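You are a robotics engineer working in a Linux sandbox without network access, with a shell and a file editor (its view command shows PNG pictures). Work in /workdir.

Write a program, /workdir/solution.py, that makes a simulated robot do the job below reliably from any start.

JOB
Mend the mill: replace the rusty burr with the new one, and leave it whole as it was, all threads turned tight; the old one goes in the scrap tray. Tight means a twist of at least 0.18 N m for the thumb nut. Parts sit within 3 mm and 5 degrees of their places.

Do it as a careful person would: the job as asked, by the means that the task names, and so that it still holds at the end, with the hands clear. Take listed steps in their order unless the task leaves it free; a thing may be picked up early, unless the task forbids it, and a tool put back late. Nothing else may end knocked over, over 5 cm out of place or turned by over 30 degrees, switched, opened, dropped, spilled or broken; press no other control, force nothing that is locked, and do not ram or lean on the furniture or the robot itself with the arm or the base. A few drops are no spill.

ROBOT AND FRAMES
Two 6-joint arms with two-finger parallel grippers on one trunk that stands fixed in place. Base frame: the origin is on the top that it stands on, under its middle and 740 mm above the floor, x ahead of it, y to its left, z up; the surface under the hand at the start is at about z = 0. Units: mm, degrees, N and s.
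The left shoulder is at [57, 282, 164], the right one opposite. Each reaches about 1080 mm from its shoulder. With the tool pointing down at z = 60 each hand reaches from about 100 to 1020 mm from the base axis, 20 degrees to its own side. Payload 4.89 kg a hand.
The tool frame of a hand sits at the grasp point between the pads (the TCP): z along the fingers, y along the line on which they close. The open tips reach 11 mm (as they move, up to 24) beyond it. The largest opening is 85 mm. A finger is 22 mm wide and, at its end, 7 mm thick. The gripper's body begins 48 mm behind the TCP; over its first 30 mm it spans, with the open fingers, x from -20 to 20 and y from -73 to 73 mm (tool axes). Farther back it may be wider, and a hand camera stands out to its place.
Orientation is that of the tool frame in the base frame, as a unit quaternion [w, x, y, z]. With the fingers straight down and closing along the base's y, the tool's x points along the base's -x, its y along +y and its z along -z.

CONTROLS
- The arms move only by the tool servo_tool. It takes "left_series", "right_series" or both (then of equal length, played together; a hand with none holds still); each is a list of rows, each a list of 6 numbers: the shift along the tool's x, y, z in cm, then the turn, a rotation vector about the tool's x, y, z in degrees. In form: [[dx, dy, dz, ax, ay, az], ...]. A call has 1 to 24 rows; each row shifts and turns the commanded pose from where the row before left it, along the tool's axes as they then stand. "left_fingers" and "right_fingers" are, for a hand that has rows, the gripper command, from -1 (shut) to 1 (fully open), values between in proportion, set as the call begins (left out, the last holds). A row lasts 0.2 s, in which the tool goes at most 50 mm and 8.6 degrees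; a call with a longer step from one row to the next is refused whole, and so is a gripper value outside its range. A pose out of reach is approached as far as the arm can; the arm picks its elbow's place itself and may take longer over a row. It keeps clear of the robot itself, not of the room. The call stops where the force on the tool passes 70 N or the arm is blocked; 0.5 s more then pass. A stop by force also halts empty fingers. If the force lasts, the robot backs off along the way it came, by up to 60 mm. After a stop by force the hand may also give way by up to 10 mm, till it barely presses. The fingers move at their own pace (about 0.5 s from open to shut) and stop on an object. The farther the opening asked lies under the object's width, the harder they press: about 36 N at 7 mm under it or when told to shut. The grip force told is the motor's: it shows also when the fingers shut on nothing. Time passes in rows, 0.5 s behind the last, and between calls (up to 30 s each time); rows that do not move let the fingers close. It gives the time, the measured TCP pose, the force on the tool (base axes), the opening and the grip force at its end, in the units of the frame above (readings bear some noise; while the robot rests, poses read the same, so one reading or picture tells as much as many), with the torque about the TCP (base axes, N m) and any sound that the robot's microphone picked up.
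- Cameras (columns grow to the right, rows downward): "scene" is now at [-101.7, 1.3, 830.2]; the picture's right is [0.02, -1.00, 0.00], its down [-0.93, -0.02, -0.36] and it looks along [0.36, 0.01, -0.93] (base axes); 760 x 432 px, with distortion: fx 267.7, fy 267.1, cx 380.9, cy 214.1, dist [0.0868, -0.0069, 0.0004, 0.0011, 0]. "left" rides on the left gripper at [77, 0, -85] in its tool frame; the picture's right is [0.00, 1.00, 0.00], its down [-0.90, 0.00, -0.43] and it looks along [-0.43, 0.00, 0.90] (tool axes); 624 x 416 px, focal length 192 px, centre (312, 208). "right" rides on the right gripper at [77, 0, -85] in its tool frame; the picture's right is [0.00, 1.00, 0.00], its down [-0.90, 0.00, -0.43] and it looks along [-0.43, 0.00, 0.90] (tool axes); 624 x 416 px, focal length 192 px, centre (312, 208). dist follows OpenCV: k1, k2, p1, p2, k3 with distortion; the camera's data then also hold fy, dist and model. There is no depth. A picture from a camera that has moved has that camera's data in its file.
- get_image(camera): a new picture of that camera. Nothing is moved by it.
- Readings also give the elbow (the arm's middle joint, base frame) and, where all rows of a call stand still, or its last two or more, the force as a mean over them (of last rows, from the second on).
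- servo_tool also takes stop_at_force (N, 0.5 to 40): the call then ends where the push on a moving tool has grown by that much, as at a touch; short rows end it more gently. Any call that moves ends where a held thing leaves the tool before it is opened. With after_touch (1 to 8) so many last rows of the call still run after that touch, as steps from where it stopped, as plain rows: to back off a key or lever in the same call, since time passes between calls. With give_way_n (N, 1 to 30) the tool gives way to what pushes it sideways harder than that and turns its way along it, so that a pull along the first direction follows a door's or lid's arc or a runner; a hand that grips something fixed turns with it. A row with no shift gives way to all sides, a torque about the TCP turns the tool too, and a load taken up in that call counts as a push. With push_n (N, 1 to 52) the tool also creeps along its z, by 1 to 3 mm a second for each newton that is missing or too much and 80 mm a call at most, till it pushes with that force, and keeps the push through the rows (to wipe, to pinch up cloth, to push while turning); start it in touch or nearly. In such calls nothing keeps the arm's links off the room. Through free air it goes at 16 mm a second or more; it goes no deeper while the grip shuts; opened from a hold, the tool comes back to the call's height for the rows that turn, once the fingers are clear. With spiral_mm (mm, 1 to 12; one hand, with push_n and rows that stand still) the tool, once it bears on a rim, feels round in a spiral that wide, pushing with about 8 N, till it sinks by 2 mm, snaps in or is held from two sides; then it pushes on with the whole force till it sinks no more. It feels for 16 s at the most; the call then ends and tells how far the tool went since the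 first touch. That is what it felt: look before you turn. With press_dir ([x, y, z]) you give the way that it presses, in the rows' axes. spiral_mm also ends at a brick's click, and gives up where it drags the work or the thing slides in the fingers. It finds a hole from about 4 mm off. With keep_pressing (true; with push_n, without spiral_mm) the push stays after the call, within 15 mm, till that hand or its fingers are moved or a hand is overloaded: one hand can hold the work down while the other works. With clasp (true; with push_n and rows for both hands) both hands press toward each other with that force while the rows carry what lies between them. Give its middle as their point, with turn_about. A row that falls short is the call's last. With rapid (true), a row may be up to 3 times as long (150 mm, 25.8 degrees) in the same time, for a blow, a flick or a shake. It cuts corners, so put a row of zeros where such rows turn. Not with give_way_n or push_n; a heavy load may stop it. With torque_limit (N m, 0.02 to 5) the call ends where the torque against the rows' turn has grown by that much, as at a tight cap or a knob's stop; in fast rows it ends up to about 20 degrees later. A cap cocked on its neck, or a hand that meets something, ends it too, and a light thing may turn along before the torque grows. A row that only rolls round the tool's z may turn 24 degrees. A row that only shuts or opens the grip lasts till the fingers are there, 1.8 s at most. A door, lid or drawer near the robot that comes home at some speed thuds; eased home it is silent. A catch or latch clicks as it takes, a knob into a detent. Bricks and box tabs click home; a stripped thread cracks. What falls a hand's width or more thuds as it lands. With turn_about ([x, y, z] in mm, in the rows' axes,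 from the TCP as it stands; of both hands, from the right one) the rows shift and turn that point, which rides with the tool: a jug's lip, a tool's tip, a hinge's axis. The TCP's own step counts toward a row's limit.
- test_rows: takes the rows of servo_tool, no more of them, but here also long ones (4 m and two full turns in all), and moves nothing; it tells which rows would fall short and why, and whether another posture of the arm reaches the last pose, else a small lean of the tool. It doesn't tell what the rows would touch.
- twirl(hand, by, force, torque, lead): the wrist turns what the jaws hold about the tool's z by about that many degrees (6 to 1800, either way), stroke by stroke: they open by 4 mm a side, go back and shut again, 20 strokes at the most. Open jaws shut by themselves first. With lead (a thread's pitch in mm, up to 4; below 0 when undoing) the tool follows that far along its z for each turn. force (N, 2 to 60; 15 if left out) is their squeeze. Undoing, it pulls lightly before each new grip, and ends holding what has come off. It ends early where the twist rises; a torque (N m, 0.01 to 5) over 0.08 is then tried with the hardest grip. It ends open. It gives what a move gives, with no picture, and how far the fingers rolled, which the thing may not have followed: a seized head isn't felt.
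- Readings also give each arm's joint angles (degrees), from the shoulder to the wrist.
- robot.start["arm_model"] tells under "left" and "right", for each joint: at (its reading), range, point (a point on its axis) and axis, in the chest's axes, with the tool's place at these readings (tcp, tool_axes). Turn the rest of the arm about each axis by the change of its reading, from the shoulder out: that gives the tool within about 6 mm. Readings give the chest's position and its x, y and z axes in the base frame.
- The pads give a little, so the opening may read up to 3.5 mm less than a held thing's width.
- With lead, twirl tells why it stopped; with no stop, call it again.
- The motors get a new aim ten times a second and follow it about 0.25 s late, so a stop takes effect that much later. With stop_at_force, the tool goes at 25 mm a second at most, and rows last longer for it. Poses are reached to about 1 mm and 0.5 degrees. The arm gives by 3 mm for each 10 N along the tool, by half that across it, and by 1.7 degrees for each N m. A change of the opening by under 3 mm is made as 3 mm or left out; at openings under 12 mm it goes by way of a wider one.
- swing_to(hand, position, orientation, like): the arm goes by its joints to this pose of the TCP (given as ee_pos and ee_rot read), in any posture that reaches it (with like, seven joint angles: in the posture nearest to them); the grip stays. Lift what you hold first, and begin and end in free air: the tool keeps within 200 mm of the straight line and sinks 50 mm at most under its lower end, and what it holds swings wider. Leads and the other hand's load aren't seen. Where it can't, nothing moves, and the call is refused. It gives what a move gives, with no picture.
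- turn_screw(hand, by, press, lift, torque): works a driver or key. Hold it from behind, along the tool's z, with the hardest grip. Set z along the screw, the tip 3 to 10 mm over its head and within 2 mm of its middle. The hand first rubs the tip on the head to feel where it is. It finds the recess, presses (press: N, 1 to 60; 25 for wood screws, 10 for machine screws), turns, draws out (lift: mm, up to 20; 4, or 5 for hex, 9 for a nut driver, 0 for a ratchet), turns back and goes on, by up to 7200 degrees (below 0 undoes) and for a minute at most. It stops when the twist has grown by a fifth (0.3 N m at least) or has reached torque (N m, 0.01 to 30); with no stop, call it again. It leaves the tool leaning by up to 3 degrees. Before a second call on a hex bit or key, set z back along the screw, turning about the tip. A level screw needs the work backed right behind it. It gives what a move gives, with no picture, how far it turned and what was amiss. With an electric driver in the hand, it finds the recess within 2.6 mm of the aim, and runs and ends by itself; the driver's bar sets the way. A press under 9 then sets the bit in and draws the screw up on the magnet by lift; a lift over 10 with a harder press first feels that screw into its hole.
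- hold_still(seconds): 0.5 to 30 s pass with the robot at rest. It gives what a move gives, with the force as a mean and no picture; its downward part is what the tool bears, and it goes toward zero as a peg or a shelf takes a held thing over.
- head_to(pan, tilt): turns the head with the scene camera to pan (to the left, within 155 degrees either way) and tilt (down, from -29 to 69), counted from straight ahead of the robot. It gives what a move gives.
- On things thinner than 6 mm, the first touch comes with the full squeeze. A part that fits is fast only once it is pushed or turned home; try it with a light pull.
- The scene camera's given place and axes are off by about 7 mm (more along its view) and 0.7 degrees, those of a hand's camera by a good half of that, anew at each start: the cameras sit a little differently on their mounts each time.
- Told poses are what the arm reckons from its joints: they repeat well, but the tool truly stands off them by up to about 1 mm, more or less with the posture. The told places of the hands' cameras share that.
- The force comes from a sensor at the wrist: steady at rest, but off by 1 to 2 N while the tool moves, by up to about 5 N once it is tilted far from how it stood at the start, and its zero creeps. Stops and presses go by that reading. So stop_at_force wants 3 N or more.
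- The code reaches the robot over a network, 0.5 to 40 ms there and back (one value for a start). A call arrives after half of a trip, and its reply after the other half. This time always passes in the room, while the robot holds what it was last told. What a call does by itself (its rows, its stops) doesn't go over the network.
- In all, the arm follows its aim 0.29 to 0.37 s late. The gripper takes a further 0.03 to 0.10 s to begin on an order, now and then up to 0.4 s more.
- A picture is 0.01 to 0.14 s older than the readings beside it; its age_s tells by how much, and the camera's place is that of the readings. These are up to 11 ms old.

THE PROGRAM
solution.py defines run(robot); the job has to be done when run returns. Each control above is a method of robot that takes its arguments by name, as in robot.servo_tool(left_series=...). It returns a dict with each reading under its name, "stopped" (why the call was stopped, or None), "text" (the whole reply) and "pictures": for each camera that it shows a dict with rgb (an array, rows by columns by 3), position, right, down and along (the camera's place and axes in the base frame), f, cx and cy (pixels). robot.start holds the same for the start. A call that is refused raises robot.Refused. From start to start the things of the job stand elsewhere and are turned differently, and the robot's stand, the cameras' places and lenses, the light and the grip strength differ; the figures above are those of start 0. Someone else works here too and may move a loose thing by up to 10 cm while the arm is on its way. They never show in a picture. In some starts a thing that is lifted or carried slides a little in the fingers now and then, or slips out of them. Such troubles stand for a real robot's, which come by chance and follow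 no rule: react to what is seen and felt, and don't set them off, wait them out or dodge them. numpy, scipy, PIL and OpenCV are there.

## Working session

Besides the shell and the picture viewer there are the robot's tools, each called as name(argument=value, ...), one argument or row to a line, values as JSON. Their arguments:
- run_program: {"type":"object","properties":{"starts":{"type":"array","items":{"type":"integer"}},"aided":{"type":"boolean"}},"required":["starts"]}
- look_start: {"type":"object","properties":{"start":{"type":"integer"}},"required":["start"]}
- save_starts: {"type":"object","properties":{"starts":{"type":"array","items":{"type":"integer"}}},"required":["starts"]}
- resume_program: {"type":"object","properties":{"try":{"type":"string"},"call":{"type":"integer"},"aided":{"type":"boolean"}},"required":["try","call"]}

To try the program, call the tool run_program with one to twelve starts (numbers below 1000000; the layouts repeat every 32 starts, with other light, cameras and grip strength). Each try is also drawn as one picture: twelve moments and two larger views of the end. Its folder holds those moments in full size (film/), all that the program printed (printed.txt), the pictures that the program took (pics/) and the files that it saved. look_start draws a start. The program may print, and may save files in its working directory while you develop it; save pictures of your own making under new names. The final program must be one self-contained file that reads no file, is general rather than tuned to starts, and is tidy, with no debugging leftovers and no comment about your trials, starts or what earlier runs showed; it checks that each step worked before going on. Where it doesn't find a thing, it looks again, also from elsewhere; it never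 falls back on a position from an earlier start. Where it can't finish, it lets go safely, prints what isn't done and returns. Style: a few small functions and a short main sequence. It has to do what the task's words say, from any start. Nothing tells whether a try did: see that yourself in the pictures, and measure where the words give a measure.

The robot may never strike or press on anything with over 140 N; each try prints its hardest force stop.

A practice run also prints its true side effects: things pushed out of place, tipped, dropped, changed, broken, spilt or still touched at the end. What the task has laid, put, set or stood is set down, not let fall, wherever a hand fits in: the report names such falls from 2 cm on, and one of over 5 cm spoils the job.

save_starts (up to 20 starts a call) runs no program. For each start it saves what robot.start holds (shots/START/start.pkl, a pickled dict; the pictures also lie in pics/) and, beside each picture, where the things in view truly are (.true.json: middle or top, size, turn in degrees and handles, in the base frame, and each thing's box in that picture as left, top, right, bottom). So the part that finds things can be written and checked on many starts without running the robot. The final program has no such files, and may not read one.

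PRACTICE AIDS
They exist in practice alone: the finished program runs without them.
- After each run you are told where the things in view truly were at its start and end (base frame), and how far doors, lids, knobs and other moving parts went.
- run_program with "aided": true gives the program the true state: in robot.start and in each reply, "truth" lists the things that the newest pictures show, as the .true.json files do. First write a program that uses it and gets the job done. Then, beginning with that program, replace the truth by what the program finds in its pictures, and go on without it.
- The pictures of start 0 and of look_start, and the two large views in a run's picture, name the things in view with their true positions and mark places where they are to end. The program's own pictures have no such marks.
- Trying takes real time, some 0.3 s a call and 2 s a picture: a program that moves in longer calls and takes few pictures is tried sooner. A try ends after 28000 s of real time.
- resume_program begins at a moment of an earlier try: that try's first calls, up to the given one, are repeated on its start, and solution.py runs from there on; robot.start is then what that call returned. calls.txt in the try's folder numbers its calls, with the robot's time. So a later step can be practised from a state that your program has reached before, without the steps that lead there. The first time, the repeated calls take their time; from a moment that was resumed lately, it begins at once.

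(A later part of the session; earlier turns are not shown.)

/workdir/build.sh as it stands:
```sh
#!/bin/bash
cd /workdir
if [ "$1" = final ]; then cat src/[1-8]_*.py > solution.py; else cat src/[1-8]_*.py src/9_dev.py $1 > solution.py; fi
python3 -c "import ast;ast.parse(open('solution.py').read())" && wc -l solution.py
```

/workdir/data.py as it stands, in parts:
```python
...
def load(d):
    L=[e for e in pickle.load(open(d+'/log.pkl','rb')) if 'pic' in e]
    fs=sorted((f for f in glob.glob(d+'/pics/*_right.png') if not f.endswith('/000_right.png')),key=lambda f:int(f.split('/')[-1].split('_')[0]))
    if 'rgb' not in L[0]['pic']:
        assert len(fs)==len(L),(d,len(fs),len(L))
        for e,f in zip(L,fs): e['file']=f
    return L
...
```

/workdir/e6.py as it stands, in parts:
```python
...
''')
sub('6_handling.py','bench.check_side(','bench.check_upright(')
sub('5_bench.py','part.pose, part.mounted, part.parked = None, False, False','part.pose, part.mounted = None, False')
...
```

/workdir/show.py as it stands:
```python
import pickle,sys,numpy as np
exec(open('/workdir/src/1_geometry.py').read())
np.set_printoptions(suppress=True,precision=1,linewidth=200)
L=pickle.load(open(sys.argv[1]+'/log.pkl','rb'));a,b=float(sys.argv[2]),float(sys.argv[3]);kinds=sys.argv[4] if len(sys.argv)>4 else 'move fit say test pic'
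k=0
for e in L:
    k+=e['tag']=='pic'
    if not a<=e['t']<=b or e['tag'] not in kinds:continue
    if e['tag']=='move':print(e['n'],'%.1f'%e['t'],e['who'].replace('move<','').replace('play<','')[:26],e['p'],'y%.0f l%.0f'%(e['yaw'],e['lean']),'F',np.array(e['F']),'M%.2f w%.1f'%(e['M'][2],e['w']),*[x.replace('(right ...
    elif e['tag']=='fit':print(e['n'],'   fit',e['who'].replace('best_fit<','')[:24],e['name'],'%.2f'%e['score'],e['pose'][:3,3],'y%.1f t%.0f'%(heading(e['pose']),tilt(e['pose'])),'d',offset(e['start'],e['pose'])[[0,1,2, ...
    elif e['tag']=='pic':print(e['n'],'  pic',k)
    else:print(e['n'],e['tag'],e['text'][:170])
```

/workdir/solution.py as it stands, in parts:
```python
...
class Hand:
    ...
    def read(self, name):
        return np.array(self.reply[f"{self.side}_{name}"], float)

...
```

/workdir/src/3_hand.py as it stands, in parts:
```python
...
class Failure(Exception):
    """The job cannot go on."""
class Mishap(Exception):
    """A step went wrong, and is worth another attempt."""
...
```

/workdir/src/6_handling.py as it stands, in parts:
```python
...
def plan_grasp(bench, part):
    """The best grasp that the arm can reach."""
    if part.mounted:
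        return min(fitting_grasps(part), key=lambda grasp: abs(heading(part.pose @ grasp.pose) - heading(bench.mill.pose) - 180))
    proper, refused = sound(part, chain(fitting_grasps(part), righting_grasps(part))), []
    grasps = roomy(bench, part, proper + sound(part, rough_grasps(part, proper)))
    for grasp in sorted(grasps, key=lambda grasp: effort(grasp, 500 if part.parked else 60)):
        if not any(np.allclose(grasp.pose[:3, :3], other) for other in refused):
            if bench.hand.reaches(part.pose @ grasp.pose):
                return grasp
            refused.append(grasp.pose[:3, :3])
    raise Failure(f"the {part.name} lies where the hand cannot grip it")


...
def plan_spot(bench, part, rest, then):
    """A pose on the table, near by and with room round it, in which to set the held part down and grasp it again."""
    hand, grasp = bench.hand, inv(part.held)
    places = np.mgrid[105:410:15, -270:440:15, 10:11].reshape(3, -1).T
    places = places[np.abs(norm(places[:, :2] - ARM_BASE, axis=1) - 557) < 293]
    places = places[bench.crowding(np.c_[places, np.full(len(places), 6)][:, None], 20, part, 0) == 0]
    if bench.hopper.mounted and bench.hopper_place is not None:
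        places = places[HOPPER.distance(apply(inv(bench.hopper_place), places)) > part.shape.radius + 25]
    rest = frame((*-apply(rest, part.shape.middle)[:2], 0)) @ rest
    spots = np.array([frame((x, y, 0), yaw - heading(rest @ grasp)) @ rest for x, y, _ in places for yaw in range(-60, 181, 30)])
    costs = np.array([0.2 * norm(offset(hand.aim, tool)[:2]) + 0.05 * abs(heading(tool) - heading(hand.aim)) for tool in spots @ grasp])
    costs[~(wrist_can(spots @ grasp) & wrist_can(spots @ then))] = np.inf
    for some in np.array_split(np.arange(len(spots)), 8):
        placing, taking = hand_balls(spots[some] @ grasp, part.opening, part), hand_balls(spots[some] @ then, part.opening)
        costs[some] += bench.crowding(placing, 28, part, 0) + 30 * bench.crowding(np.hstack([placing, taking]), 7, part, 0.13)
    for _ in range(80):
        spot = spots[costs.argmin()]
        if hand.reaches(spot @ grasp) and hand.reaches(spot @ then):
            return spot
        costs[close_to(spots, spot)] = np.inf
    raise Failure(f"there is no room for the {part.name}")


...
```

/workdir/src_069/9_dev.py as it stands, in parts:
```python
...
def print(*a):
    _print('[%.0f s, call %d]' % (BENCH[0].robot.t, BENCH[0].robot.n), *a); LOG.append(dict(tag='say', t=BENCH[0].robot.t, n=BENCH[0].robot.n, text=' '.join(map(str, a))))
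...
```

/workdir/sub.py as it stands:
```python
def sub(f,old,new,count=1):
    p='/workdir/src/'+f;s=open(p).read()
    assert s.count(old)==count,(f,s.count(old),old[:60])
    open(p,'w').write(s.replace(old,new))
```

```bash
cd /workdir; cat x7.py; python3 show.py runs/068_start312 0 9999 say | cut -c1-200; python3 - <<'E'
import pickle,numpy as np
L=pickle.load(open('runs/068_start312/log.pkl','rb'))
ts=[e['t'] for e in L if e['tag']=='say']
print(ts)
E
```

```text
_play=Hand.play;_seen={};_rng=[]
def play(self,rows,opening=None,**options):
    if not _rng:_rng.append(np.random.default_rng(int(abs(self.robot.start['right_ee_pos'][1])*10)+SEED))
    r=_rng[0];part=self.load
    if part and not options and len(rows)>=4 and np.abs(np.array(rows)[:,:2]).sum()>3:
        f=sys._getframe();fin=None
        while f:
            if f.f_code.co_name=='bring':fin=f.f_locals['finish'].__name__
            f=f.f_back
        key=(id(part),fin)
        if key not in _seen:
            _seen[key]=1
            if r.random()<(0.7 if part.name=="thumb nut" else 0.2):
                k=r.integers(1,len(rows)-1);self.load=None
                _play(self,rows[:k],opening);_play(self,rows[k:k+1],85);print('DROP',part.name,self.aim[:3,3].round());self.load=part
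                return _play(self,STILL*2,0)
    return _play(self,rows,opening,**options)
Hand.play=play;SEED=7;CHANCE=0.55
86 say DROP thumb nut [ 137. -114.  162.]
87 say Trying again: the thumb nut slipped out of the fingers.
232 say DROP thumb nut [248.  81. 182.]
233 say Trying again: the thumb nut slipped out of the fingers.
362 say DROP hopper [241.  15. 221.]
363 say Trying again: the hopper slipped out of the fingers.
440 say DROP thumb nut [215. -96. 162.]
441 say Trying again: the thumb nut slipped out of the fingers.
610 say Trying again: the fingers met something on their way to the thumb nut.
654 say Trying again: the fingers met something on their way to the thumb nut.
701 say Trying again: the fingers met something on their way to the thumb nut.
749 say Trying again: the fingers met something on their way to the thumb nut.
797 say Trying again: the fingers met something on their way to the thumb nut.
852 say Trying again: the fingers met something on their way to the thumb nut.
909 say Trying again: the fingers met something on their way to the thumb nut.
970 say Trying again: the fingers met something on their way to the thumb nut.
1023 say Stopped: the thumb nut lies where the hand cannot grip it. Not done: tightening a thumb nut, squaring the shaft, fitting the crank, leaving the tray in its place.
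[161.3, 162.9, 403.8, 405.2, 626.6, 628.1, 764.2, 766.0, 1056.8, 1117.5, 1178.8, 1240.6, 1302.6, 1366.3, 1427.4, 1488.9, 1526.0]
```

```bash
cd /workdir; python3 - <<'E'
import pickle,numpy as np,re,collections
np.set_printoptions(suppress=True,precision=1,linewidth=220)
L=pickle.load(open('runs/068_start312/log.pkl','rb'))
for e in L:
    if e['tag']=='move' and 1040<e['t']<1500 and 'take' in e['who'] and e['opt'].get('stop_at_force'):
        print(e['n'],e['p'],'y%.0f l%.0f w%.0f'%(e['yaw'],e['lean'],e['w']),np.array(e['F']),[x[:260] for x in e['ex'] if 'allow' not in x])
T=[e['text'] for e in L if e['tag']=='test' and e['t']>900]
print(len(T),collections.Counter(re.sub(r'[\d.]+','N',t)[:150] for t in T).most_common(4))
print(T[0][:400])
E
python3 show.py runs/068_start312 1044 1058 "move test" | cut -c1-220 | tail -12
```

```text
162 [("right hand would fall short: row N, N, N (row N: the arm would meet the robot's body; short by N mm and N degrees; another posture of the arm reaches ", 53), ("right hand would fall short: row N, N (row N: the arm would meet the robot's body; short by N mm and N degrees; another posture of the arm reaches the", 48), ("right hand would fall short: row N, N, N, N (row N: the arm would meet the robot's body; short by N mm and N degrees; another posture of the arm reach", 24), ("right hand would fall short: row N, N, N, N, N (row N: the arm would meet the robot's body; short by N mm and N degrees; another posture of the arm re", 14)]
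right hand would fall short: row 11, 12, 13, 14 (row 11: the arm would meet the robot's body; short by 16.0 mm and 0.0 degrees; another posture of the arm reaches the last pose)
605 1050.8 move [ 33.4 -73.1 151.7] y120 l0 F [ 0.4  0.4 -0.3] M0.00 w41.6
606 1052.2 move [ 33.2 -72.6 152. ] y120 l20 F [-0.7 -0.4 -0.5] M-0.05 w41.6
607 1053.9 move [ 32.9 -73.1  75.6] y120 l20 F [-1. -1.  0.] M-0.07 w41.6
609 1055.2 move [ 31.1 -71.   68.4] y120 l20 F [-0.2 -0.5  0.2] M-0.02 w41.6
610 1056.8 move [ 27.8 -65.4  50.5] y120 l20 F [-0.3 -0.3  0.2] M-0.02 w41.6 right hand out of reach, approached as far as the arm can: row 5 (row 5: the arm would meet the robot's body; 
611 1058.0 grip [ 27.6 -64.6  50.4] y120 l20 F [-0.4 -0.8  0.2] M-0.04 w49.6
```

```bash
cd /workdir; python3 - <<'E'
from sub import sub
sub('6_handling.py', '''raise Failure(f"the {part.name} lies where the hand cannot grip it")''', '''raise Mishap(f"the hand has no way to grip the {part.name}")''')
sub('6_handling.py', '''raise Failure(f"there is no room for the {part.name}")''', '''raise Mishap(f"there is no room for the {part.name}")''')
E
sed -e 's/(0.7 if part.name=="thumb nut" else 0.2)/(0.4 if part.name=="thumb nut" else 0.25)/; s/SEED=7/SEED=11/' x7.py > x8.py; ./build.sh x8.py
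```

```text
1602 solution.py
```

run_program(
  starts=[341,340,339,336,331,325,327,333],
  aided=true,
)

```text
start 341: the program ran to its end; ended at 1690 s after 955 calls; force stops 0; side effects: mill hopper was dropped, not set down; mill crank was dropped, not set down; mill nut1 was dropped, not set down; picture: runs/076_start341/film.png
truly, at the start (base frame, mm): mill body middle [140.0, 88.0, 58.0], turned -77.0 degrees; new burr middle [197.0, -124.0, 31.0], turned -109.0 degrees; cone shaft middle [140.0, 88.0, 113.0], turned -77.0 degrees; red hopper middle [140.0, 88.0, 121.0], turned -77.0 degrees; mill crank middle [148.0, 50.0, 164.0], turned -77.0 degrees; thumb nut middle [125.0, 152.0, 114.0], turned -77.0 degrees; thumb nut middle [155.0, 24.0, 114.0], turned -77.0 degrees; rusty burr middle [140.0, 88.0, 89.0], turned -77.0 degrees; scrap tray top [216.0, 309.0, 4.0], turned -90.0 degrees; leaflet middle [387.0, -12.0, 133.0], turned -91.0 degrees
truly, at the end (base frame, mm): mill body middle [139.0, 87.0, 58.0], turned -77.0 degrees; new burr middle [139.0, 87.0, 89.0], turned 13.0 degrees; cone shaft middle [139.0, 87.0, 113.0], turned -77.0 degrees; red hopper middle [139.0, 87.0, 121.0], turned 103.0 degrees; mill crank middle [148.0, 49.0, 164.0], turned -77.0 degrees; thumb nut middle [124.0, 151.0, 114.0], turned -82.0 degrees; thumb nut middle [153.0, 23.0, 114.0], turned 160.0 degrees; rusty burr middle [216.0, 314.0, 15.0], turned 0.0 degrees; scrap tray top [219.0, 310.0, 4.0], turned -88.0 degrees; leaflet middle [392.0, -5.0, 133.0], turned -90.0 degrees; maple block middle [197.0, -123.0, 10.0], turned -109.0 degrees; scrap tray middle [219.0, 310.0, 14.0], turned -88.0 degrees
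[158 s, call 84] Trying again: the thumb nut slipped out of the fingers.
[230 s, call 125] Trying again: the thumb nut slipped out of the fingers.
[598 s, call 358] DROP hopper [127. 143. 290.]
[600 s, call 359] Trying again: the hopper slipped out of the fingers.
[669 s, call 383] Trying again: the fingers met something on their way to the hopper.
[1093 s, call 624] DROP thumb nut [175.  81. 202.]
[1094 s, call 625] Trying again: the thumb nut slipped out of the fingers.
[1314 s, call 750] DROP crank [122.  11. 206.]
[1316 s, call 751] Trying again: the crank slipped out of the fingers.
[1421 s, call 810] Trying again: the crank slipped out of the fingers.
[1507 s, call 850] Trying again: the crank slipped out of the fingers.
[1687 s, call 954] The mill is mended.

start 340: the program ran to its end; ended at 1752 s after 960 calls; force stops 0; side effects: mill burr old was dropped, not set down; mill nut0 was dropped, not set down; mill hopper was dropped, not set down; mill crank was dropped, not set down; picture: runs/076_start340/film.png
truly, at the start (base frame, mm): mill body middle [138.0, 86.0, 58.0], turned -82.0 degrees; new burr middle [199.0, -154.0, 31.0], turned -110.0 degrees; cone shaft middle [138.0, 85.0, 113.0], turned -82.0 degrees; red hopper middle [138.0, 86.0, 121.0], turned -82.0 degrees; mill crank middle [144.0, 47.0, 164.0], turned -82.0 degrees; thumb nut middle [129.0, 151.0, 114.0], turned -82.0 degrees; thumb nut middle [148.0, 20.0, 114.0], turned -82.0 degrees; rusty burr middle [138.0, 86.0, 89.0], turned -82.0 degrees; scrap tray top [207.0, 303.0, 4.0], turned -108.0 degrees; leaflet middle [420.0, 42.0, 133.0], turned -89.0 degrees; scrap tray middle [207.0, 303.0, 14.0], turned -108.0 degrees
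truly, at the end (base frame, mm): mill body middle [138.0, 85.0, 58.0], turned -82.0 degrees; new burr middle [137.0, 86.0, 89.0], turned -172.0 degrees; cone shaft middle [138.0, 85.0, 113.0], turned -81.0 degrees; red hopper middle [138.0, 85.0, 121.0], turned 98.0 degrees; mill crank middle [144.0, 47.0, 164.0], turned -81.0 degrees; thumb nut middle [129.0, 151.0, 114.0], turned 179.0 degrees; thumb nut middle [147.0, 20.0, 114.0], turned -41.0 degrees; rusty burr middle [224.0, 303.0, 15.0], turned -100.0 degrees; scrap tray top [235.0, 308.0, 4.0], turned -103.0 degrees; leaflet middle [420.0, 42.0, 133.0], turned -89.0 degrees; scrap tray middle [235.0, 308.0, 14.0], turned -103.0 degrees; maple block middle [199.0, -154.0, 10.0], turned -109.0 degrees
[156 s, call 85] DROP thumb nut [177.  26. 162.]
[158 s, call 86] Trying again: the thumb nut slipped out of the fingers.
[380 s, call 213] DROP rusty burr [199. 275. 222.]
[382 s, call 214] Trying again: the rusty burr slipped out of the fingers.
[454 s, call 244] Trying again: the fingers met something on their way to the rusty burr.
[521 s, call 274] Trying again: the fingers met something on their way to the rusty burr.
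[657 s, call 361] DROP new burr [ 209. -158.  145.]
[659 s, call 362] Trying again: the new burr slipped out of the fingers.
[774 s, call 427] DROP hopper [119. -12. 220.]
[776 s, call 428] Trying again: the hopper slipped out of the fingers.
[874 s, call 472] Trying again: the fingers met something on their way to the hopper.
[1216 s, call 671] DROP thumb nut [221. 181. 162.]
[1218 s, call 672] Trying again: the thumb nut slipped out of the fingers.
[1482 s, call 824] DROP crank [220.   5. 209.]
[1484 s, call 825] Trying again: the crank slipped out of the fingers.
[1620 s, call 895] Trying again: the fingers met something on their way to the crank.
[1749 s, call 959] The mill is mended.

start 339: the program ran to its end; ended at 654 s after 380 calls; force stops 0; side effects: mill scrap was pushed out of place; picture: runs/076_start339/film.png
truly, at the start (base frame, mm): mill body middle [181.0, 202.0, 58.0], turned -106.0 degrees; new burr middle [190.0, -38.0, 31.0], turned -84.0 degrees; cone shaft middle [181.0, 202.0, 113.0], turned -106.0 degrees; red hopper middle [181.0, 202.0, 121.0], turned -106.0 degrees; mill crank middle [171.0, 165.0, 164.0], turned -106.0 degrees; thumb nut middle [199.0, 266.0, 114.0], turned -106.0 degrees; thumb nut middle [164.0, 139.0, 114.0], turned -106.0 degrees; rusty burr middle [181.0, 202.0, 89.0], turned -106.0 degrees; scrap tray top [239.0, 403.0, 4.0], turned -78.0 degrees; leaflet middle [424.0, 177.0, 133.0], turned -93.0 degrees; scrap tray middle [239.0, 403.0, 14.0], turned -78.0 degrees; maple block middle [190.0, -38.0, 10.0], turned -84.0 degrees
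truly, at the end (base frame, mm): mill body middle [182.0, 202.0, 58.0], turned -106.0 degrees; new burr middle [190.0, -38.0, 31.0], turned -84.0 degrees; cone shaft middle [182.0, 202.0, 113.0], turned -107.0 degrees; red hopper middle [301.0, -104.0, 21.0], turned -148.0 degrees; mill crank middle [226.0, 59.0, 18.0], turned 180.0 degrees; thumb nut middle [404.0, -164.0, 10.0], turned -103.0 degrees; thumb nut middle [105.0, -76.0, 10.0], turned 15.0 degrees; rusty burr middle [163.0, -165.0, 11.0], turned -108.0 degrees; scrap tray top [280.0, 461.0, 4.0], turned -58.0 degrees; hinge pin middle [282.0, -287.0, 21.0], turned -90.0 degrees; maple block middle [190.0, -38.0, 10.0], turned -84.0 degrees; hinge pin middle [282.0, -343.0, 21.0], turned -90.0 degrees; red knob middle [197.0, -360.0, 18.0], turned 90.0 degrees; pin rest middle [285.0, -315.0, 11.0], turned -90.0 degrees; tall upright middle [225.0, -435.0, 55.0], turned -90.0 degrees; tall upright middle [300.0, -435.0, 55.0], turned -90.0 degrees
[258 s, call 139] DROP thumb nut [256.  68. 202.]
[259 s, call 140] Trying again: the thumb nut slipped out of the fingers.
[426 s, call 254] Trying again: the hopper slipped out of the fingers.
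[535 s, call 308] DROP rusty burr [213. 313. 222.]
[537 s, call 309] Trying again: the rusty burr slipped out of the fingers.
[648 s, call 375] Stopped: the scrap tray is out of reach. Not done: putting the rusty burr in the scrap tray, fitting the new burr, fitting the hopper, tightening a thumb nut, tightening a thumb nut, squaring the shaft, fitting the crank, leaving the tray in its place.

start 336: the program ran to its end; ended at 839 s after 487 calls; force stops 0; side effects: none; picture: runs/076_start336/film.png
truly, at the start (base frame, mm): mill body middle [169.0, 148.0, 58.0], turned -109.0 degrees; new burr middle [227.0, -122.0, 31.0], turned -74.0 degrees; cone shaft middle [169.0, 148.0, 113.0], turned -109.0 degrees; red hopper middle [169.0, 148.0, 121.0], turned -109.0 degrees; mill crank middle [157.0, 111.0, 164.0], turned -109.0 degrees; thumb nut middle [190.0, 211.0, 114.0], turned -109.0 degrees; thumb nut middle [148.0, 86.0, 114.0], turned -109.0 degrees; rusty burr middle [169.0, 148.0, 89.0], turned -109.0 degrees; scrap tray top [229.0, 366.0, 4.0], turned -76.0 degrees; leaflet middle [499.0, 138.0, 133.0], turned -83.0 degrees; grey drying tray middle [600.0, -180.0, 589.0], turned 0.0 degrees; lunch box lid middle [600.0, -265.0, 598.0], turned 0.0 degrees; scrap tray middle [229.0, 366.0, 14.0], turned -76.0 degrees; maple block middle [227.0, -122.0, 10.0], turned -74.0 degrees
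truly, at the end (base frame, mm): mill body middle [168.0, 148.0, 58.0], turned -109.0 degrees; new burr middle [168.0, 148.0, 89.0], turned 161.0 degrees; cone shaft middle [168.0, 148.0, 113.0], turned -109.0 degrees; red hopper middle [168.0, 148.0, 121.0], turned -109.0 degrees; mill crank middle [156.0, 111.0, 163.0], turned -109.0 degrees; thumb nut middle [190.0, 211.0, 114.0], turned -113.0 degrees; thumb nut middle [147.0, 86.0, 114.0], turned -143.0 degrees; rusty burr middle [224.0, 365.0, 15.0], turned 15.0 degrees; scrap tray top [229.0, 366.0, 4.0], turned -76.0 degrees; scrap tray middle [229.0, 366.0, 14.0], turned -76.0 degrees; leaflet middle [499.0, 138.0, 133.0], turned -83.0 degrees; maple block middle [227.0, -122.0, 10.0], turned -74.0 degrees
[663 s, call 384] DROP crank [163.  85. 206.]
[664 s, call 385] Trying again: the crank slipped out of the fingers.
[836 s, call 486] The mill is mended.

start 331: the program ran to its end; ended at 907 s after 505 calls; force stops 0; side effects: none; picture: runs/076_start331/film.png
truly, at the start (base frame, mm): mill body middle [170.0, 30.0, 58.0], turned -108.0 degrees; new burr middle [141.0, -170.0, 31.0], turned -110.0 degrees; cone shaft middle [170.0, 30.0, 113.0], turned -108.0 degrees; red hopper middle [170.0, 30.0, 121.0], turned -108.0 degrees; mill crank middle [158.0, -7.0, 164.0], turned -108.0 degrees; thumb nut middle [191.0, 93.0, 114.0], turned -108.0 degrees; thumb nut middle [149.0, -33.0, 114.0], turned -108.0 degrees; rusty burr middle [170.0, 30.0, 89.0], turned -108.0 degrees; scrap tray top [169.0, 251.0, 4.0], turned -89.0 degrees; leaflet middle [440.0, 85.0, 133.0], turned -79.0 degrees; press lever middle [375.0, -541.0, 19.0], turned -90.0 degrees; scrap tray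 middle [169.0, 251.0, 14.0], turned -89.0 degrees; hinge pin middle [232.0, -437.0, 21.0], turned -90.0 degrees; pin rest middle [235.0, -465.0, 11.0], turned -90.0 degrees; hinge pin middle [232.0, -493.0, 21.0], turned -90.0 degrees; grey drying tray middle [550.0, -280.0, 589.0], turned 0.0 degrees
truly, at the end (base frame, mm): mill body middle [169.0, 30.0, 58.0], turned -108.0 degrees; new burr middle [169.0, 30.0, 89.0], turned 161.0 degrees; cone shaft middle [169.0, 30.0, 113.0], turned -108.0 degrees; red hopper middle [169.0, 30.0, 121.0], turned -108.0 degrees; mill crank middle [157.0, -7.0, 164.0], turned -108.0 degrees; thumb nut middle [189.0, 93.0, 114.0], turned -30.0 degrees; thumb nut middle [148.0, -32.0, 114.0], turned -158.0 degrees; rusty burr middle [153.0, 252.0, 15.0], turned 3.0 degrees; scrap tray top [167.0, 252.0, 4.0], turned -88.0 degrees; leaflet middle [440.0, 85.0, 133.0], turned -79.0 degrees; maple block middle [141.0, -170.0, 10.0], turned -110.0 degrees; scrap tray middle [167.0, 252.0, 14.0], turned -88.0 degrees
[297 s, call 158] DROP hopper [ 271. -120.  219.]
[299 s, call 159] Trying again: the hopper slipped out of the fingers.
[623 s, call 346] Trying again: the thumb nut slipped out of the fingers.
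[904 s, call 504] The mill is mended.

start 325: the program ran to its end; ended at 1044 s after 637 calls; force stops 0; side effects: none; picture: runs/076_start325/film.png
truly, at the start (base frame, mm): mill body middle [189.0, 51.0, 58.0], turned -114.0 degrees; new burr middle [215.0, -133.0, 31.0], turned -89.0 degrees; cone shaft middle [189.0, 51.0, 113.0], turned -114.0 degrees; red hopper middle [189.0, 51.0, 121.0], turned -114.0 degrees; mill crank middle [173.0, 15.0, 164.0], turned -114.0 degrees; thumb nut middle [215.0, 111.0, 114.0], turned -114.0 degrees; thumb nut middle [162.0, -9.0, 114.0], turned -114.0 degrees; rusty burr middle [189.0, 51.0, 89.0], turned -114.0 degrees; scrap tray top [214.0, 286.0, 4.0], turned -64.0 degrees; leaflet middle [482.0, 79.0, 133.0], turned -108.0 degrees
truly, at the end (base frame, mm): mill body middle [189.0, 51.0, 58.0], turned -114.0 degrees; new burr middle [189.0, 50.0, 89.0], turned 156.0 degrees; cone shaft middle [189.0, 50.0, 113.0], turned -113.0 degrees; red hopper middle [189.0, 51.0, 121.0], turned -114.0 degrees; mill crank middle [173.0, 15.0, 164.0], turned -113.0 degrees; thumb nut middle [215.0, 111.0, 114.0], turned -178.0 degrees; thumb nut middle [162.0, -10.0, 114.0], turned -56.0 degrees; rusty burr middle [204.0, 283.0, 15.0], turned 29.0 degrees; scrap tray top [212.0, 290.0, 4.0], turned -63.0 degrees; maple block middle [214.0, -133.0, 10.0], turned -89.0 degrees; leaflet middle [482.0, 79.0, 133.0], turned -108.0 degrees; scrap tray middle [212.0, 290.0, 14.0], turned -63.0 degrees
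[265 s, call 138] DROP thumb nut [254. 149. 162.]
[267 s, call 139] Trying again: the thumb nut slipped out of the fingers.
[339 s, call 210] Trying again: the thumb nut did not stay where it was put.
[710 s, call 442] DROP thumb nut [ 292. -150.  192.]
[711 s, call 443] Trying again: the thumb nut slipped out of the fingers.
[1041 s, call 636] The mill is mended.

start 327: the program ran to its end; ended at 932 s after 514 calls; force stops 0; side effects: none; picture: runs/076_start327/film.png
truly, at the start (base frame, mm): mill body middle [152.0, 44.0, 58.0], turned -104.0 degrees; new burr middle [276.0, -167.0, 31.0], turned -85.0 degrees; cone shaft middle [152.0, 44.0, 113.0], turned -103.0 degrees; red hopper middle [152.0, 44.0, 121.0], turned -104.0 degrees; mill crank middle [143.0, 6.0, 164.0], turned -104.0 degrees; thumb nut middle [167.0, 108.0, 114.0], turned -104.0 degrees; thumb nut middle [137.0, -20.0, 114.0], turned -104.0 degrees; rusty burr middle [152.0, 44.0, 89.0], turned -104.0 degrees; scrap tray top [228.0, 319.0, 4.0], turned -58.0 degrees; leaflet middle [469.0, 111.0, 133.0], turned -97.0 degrees; maple block middle [276.0, -167.0, 10.0], turned -85.0 degrees; scrap tray middle [228.0, 319.0, 14.0], turned -58.0 degrees
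truly, at the end (base frame, mm): mill body middle [152.0, 43.0, 58.0], turned -103.0 degrees; new burr middle [153.0, 43.0, 89.0], turned -103.0 degrees; cone shaft middle [152.0, 43.0, 113.0], turned -103.0 degrees; red hopper middle [152.0, 43.0, 121.0], turned -103.0 degrees; mill crank middle [144.0, 5.0, 164.0], turned -103.0 degrees; thumb nut middle [167.0, 108.0, 114.0], turned -41.0 degrees; thumb nut middle [138.0, -21.0, 114.0], turned -102.0 degrees; rusty burr middle [236.0, 324.0, 15.0], turned -149.0 degrees; scrap tray top [229.0, 319.0, 4.0], turned -58.0 degrees; maple block middle [277.0, -167.0, 10.0], turned -84.0 degrees; leaflet middle [469.0, 111.0, 133.0], turned -97.0 degrees; scrap tray middle [229.0, 319.0, 14.0], turned -58.0 degrees
[779 s, call 434] DROP crank [153.  45. 206.]
[781 s, call 435] Trying again: the crank slipped out of the fingers.
[929 s, call 513] The mill is mended.

start 333: the program ran to its end; ended at 1117 s after 691 calls; force stops 0; side effects: none; picture: runs/076_start333/film.png
truly, at the start (base frame, mm): mill body middle [170.0, 39.0, 58.0], turned -73.0 degrees; new burr middle [208.0, -198.0, 31.0], turned -74.0 degrees; cone shaft middle [171.0, 39.0, 113.0], turned -73.0 degrees; red hopper middle [170.0, 39.0, 121.0], turned -73.0 degrees; mill crank middle [182.0, 2.0, 164.0], turned -73.0 degrees; thumb nut middle [151.0, 102.0, 114.0], turned -73.0 degrees; thumb nut middle [190.0, -24.0, 114.0], turned -73.0 degrees; rusty burr middle [170.0, 39.0, 89.0], turned -73.0 degrees; scrap tray top [189.0, 244.0, 4.0], turned -71.0 degrees; press lever middle [375.0, -541.0, 19.0], turned -90.0 degrees; leaflet middle [445.0, 142.0, 133.0], turned -72.0 degrees; maple block middle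 [208.0, -198.0, 10.0], turned -74.0 degrees; hinge pin middle [232.0, -437.0, 21.0], turned -90.0 degrees; pin rest middle [235.0, -465.0, 11.0], turned -90.0 degrees; scrap tray middle [189.0, 244.0, 14.0], turned -71.0 degrees
truly, at the end (base frame, mm): mill body middle [170.0, 39.0, 58.0], turned -73.0 degrees; new burr middle [170.0, 39.0, 89.0], turned 107.0 degrees; cone shaft middle [170.0, 39.0, 113.0], turned -73.0 degrees; red hopper middle [170.0, 39.0, 121.0], turned -73.0 degrees; mill crank middle [181.0, 1.0, 164.0], turned -73.0 degrees; thumb nut middle [151.0, 102.0, 114.0], turned 136.0 degrees; thumb nut middle [190.0, -24.0, 114.0], turned -74.0 degrees; rusty burr middle [179.0, 242.0, 15.0], turned 19.0 degrees; scrap tray top [189.0, 244.0, 4.0], turned -71.0 degrees; scrap tray middle [189.0, 244.0, 14.0], turned -71.0 degrees; leaflet middle [445.0, 142.0, 133.0], turned -72.0 degrees; maple block middle [208.0, -198.0, 10.0], turned -74.0 degrees
[254 s, call 140] DROP thumb nut [258. 116. 172.]
[256 s, call 141] Trying again: the thumb nut slipped out of the fingers.
[547 s, call 345] Trying again: the new burr did not go home.
[809 s, call 503] DROP thumb nut [173.  70. 212.]
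[810 s, call 504] Trying again: the thumb nut slipped out of the fingers.
[1114 s, call 690] The mill is mended.
```

```bash
cd /workdir; ./build.sh final; cp solution.py final_077.py; rm -rf src_077; cp -r src src_077; grep -n "open(\|pickle\|truth\|imwrite\|\.save\|DROP" solution.py; grep -n "#" solution.py | grep -v "# ------"; python3 - <<'E'
import ast,re
s=open('/workdir/solution.py').read();t=ast.parse(s)
names=[n.name for n in ast.walk(t) if isinstance(n,(ast.FunctionDef,ast.ClassDef))]
print('unused:',[n for n in names if len(re.findall(r'\b'+n+r'\b',s))<2])
E
```

```text
1539 solution.py
113:# Bounds on log(red / green), log(green / blue) and log brightness, each counted from the table's.
219:# The head's post, the idle arm's base and shoulder, and the shelf on the wall.
227:# Expected errors of a pose (x, y, z and turns about them) when it is fitted to pictures.
417:GIVE = np.array([0.012, 0.012, 0.025])  # cm for each N
743:        self.tray_place = None  # where the tray stood before any part fell
744:        self.hopper_place = None  # where the hopper will be set down
931:# A tool pose in a part's frame. If the part can't be fitted with it, rest is how it is set down and then is the
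932:# grasp after that. slack is how far the width in the fingers may be off.
unused: ['run']
```

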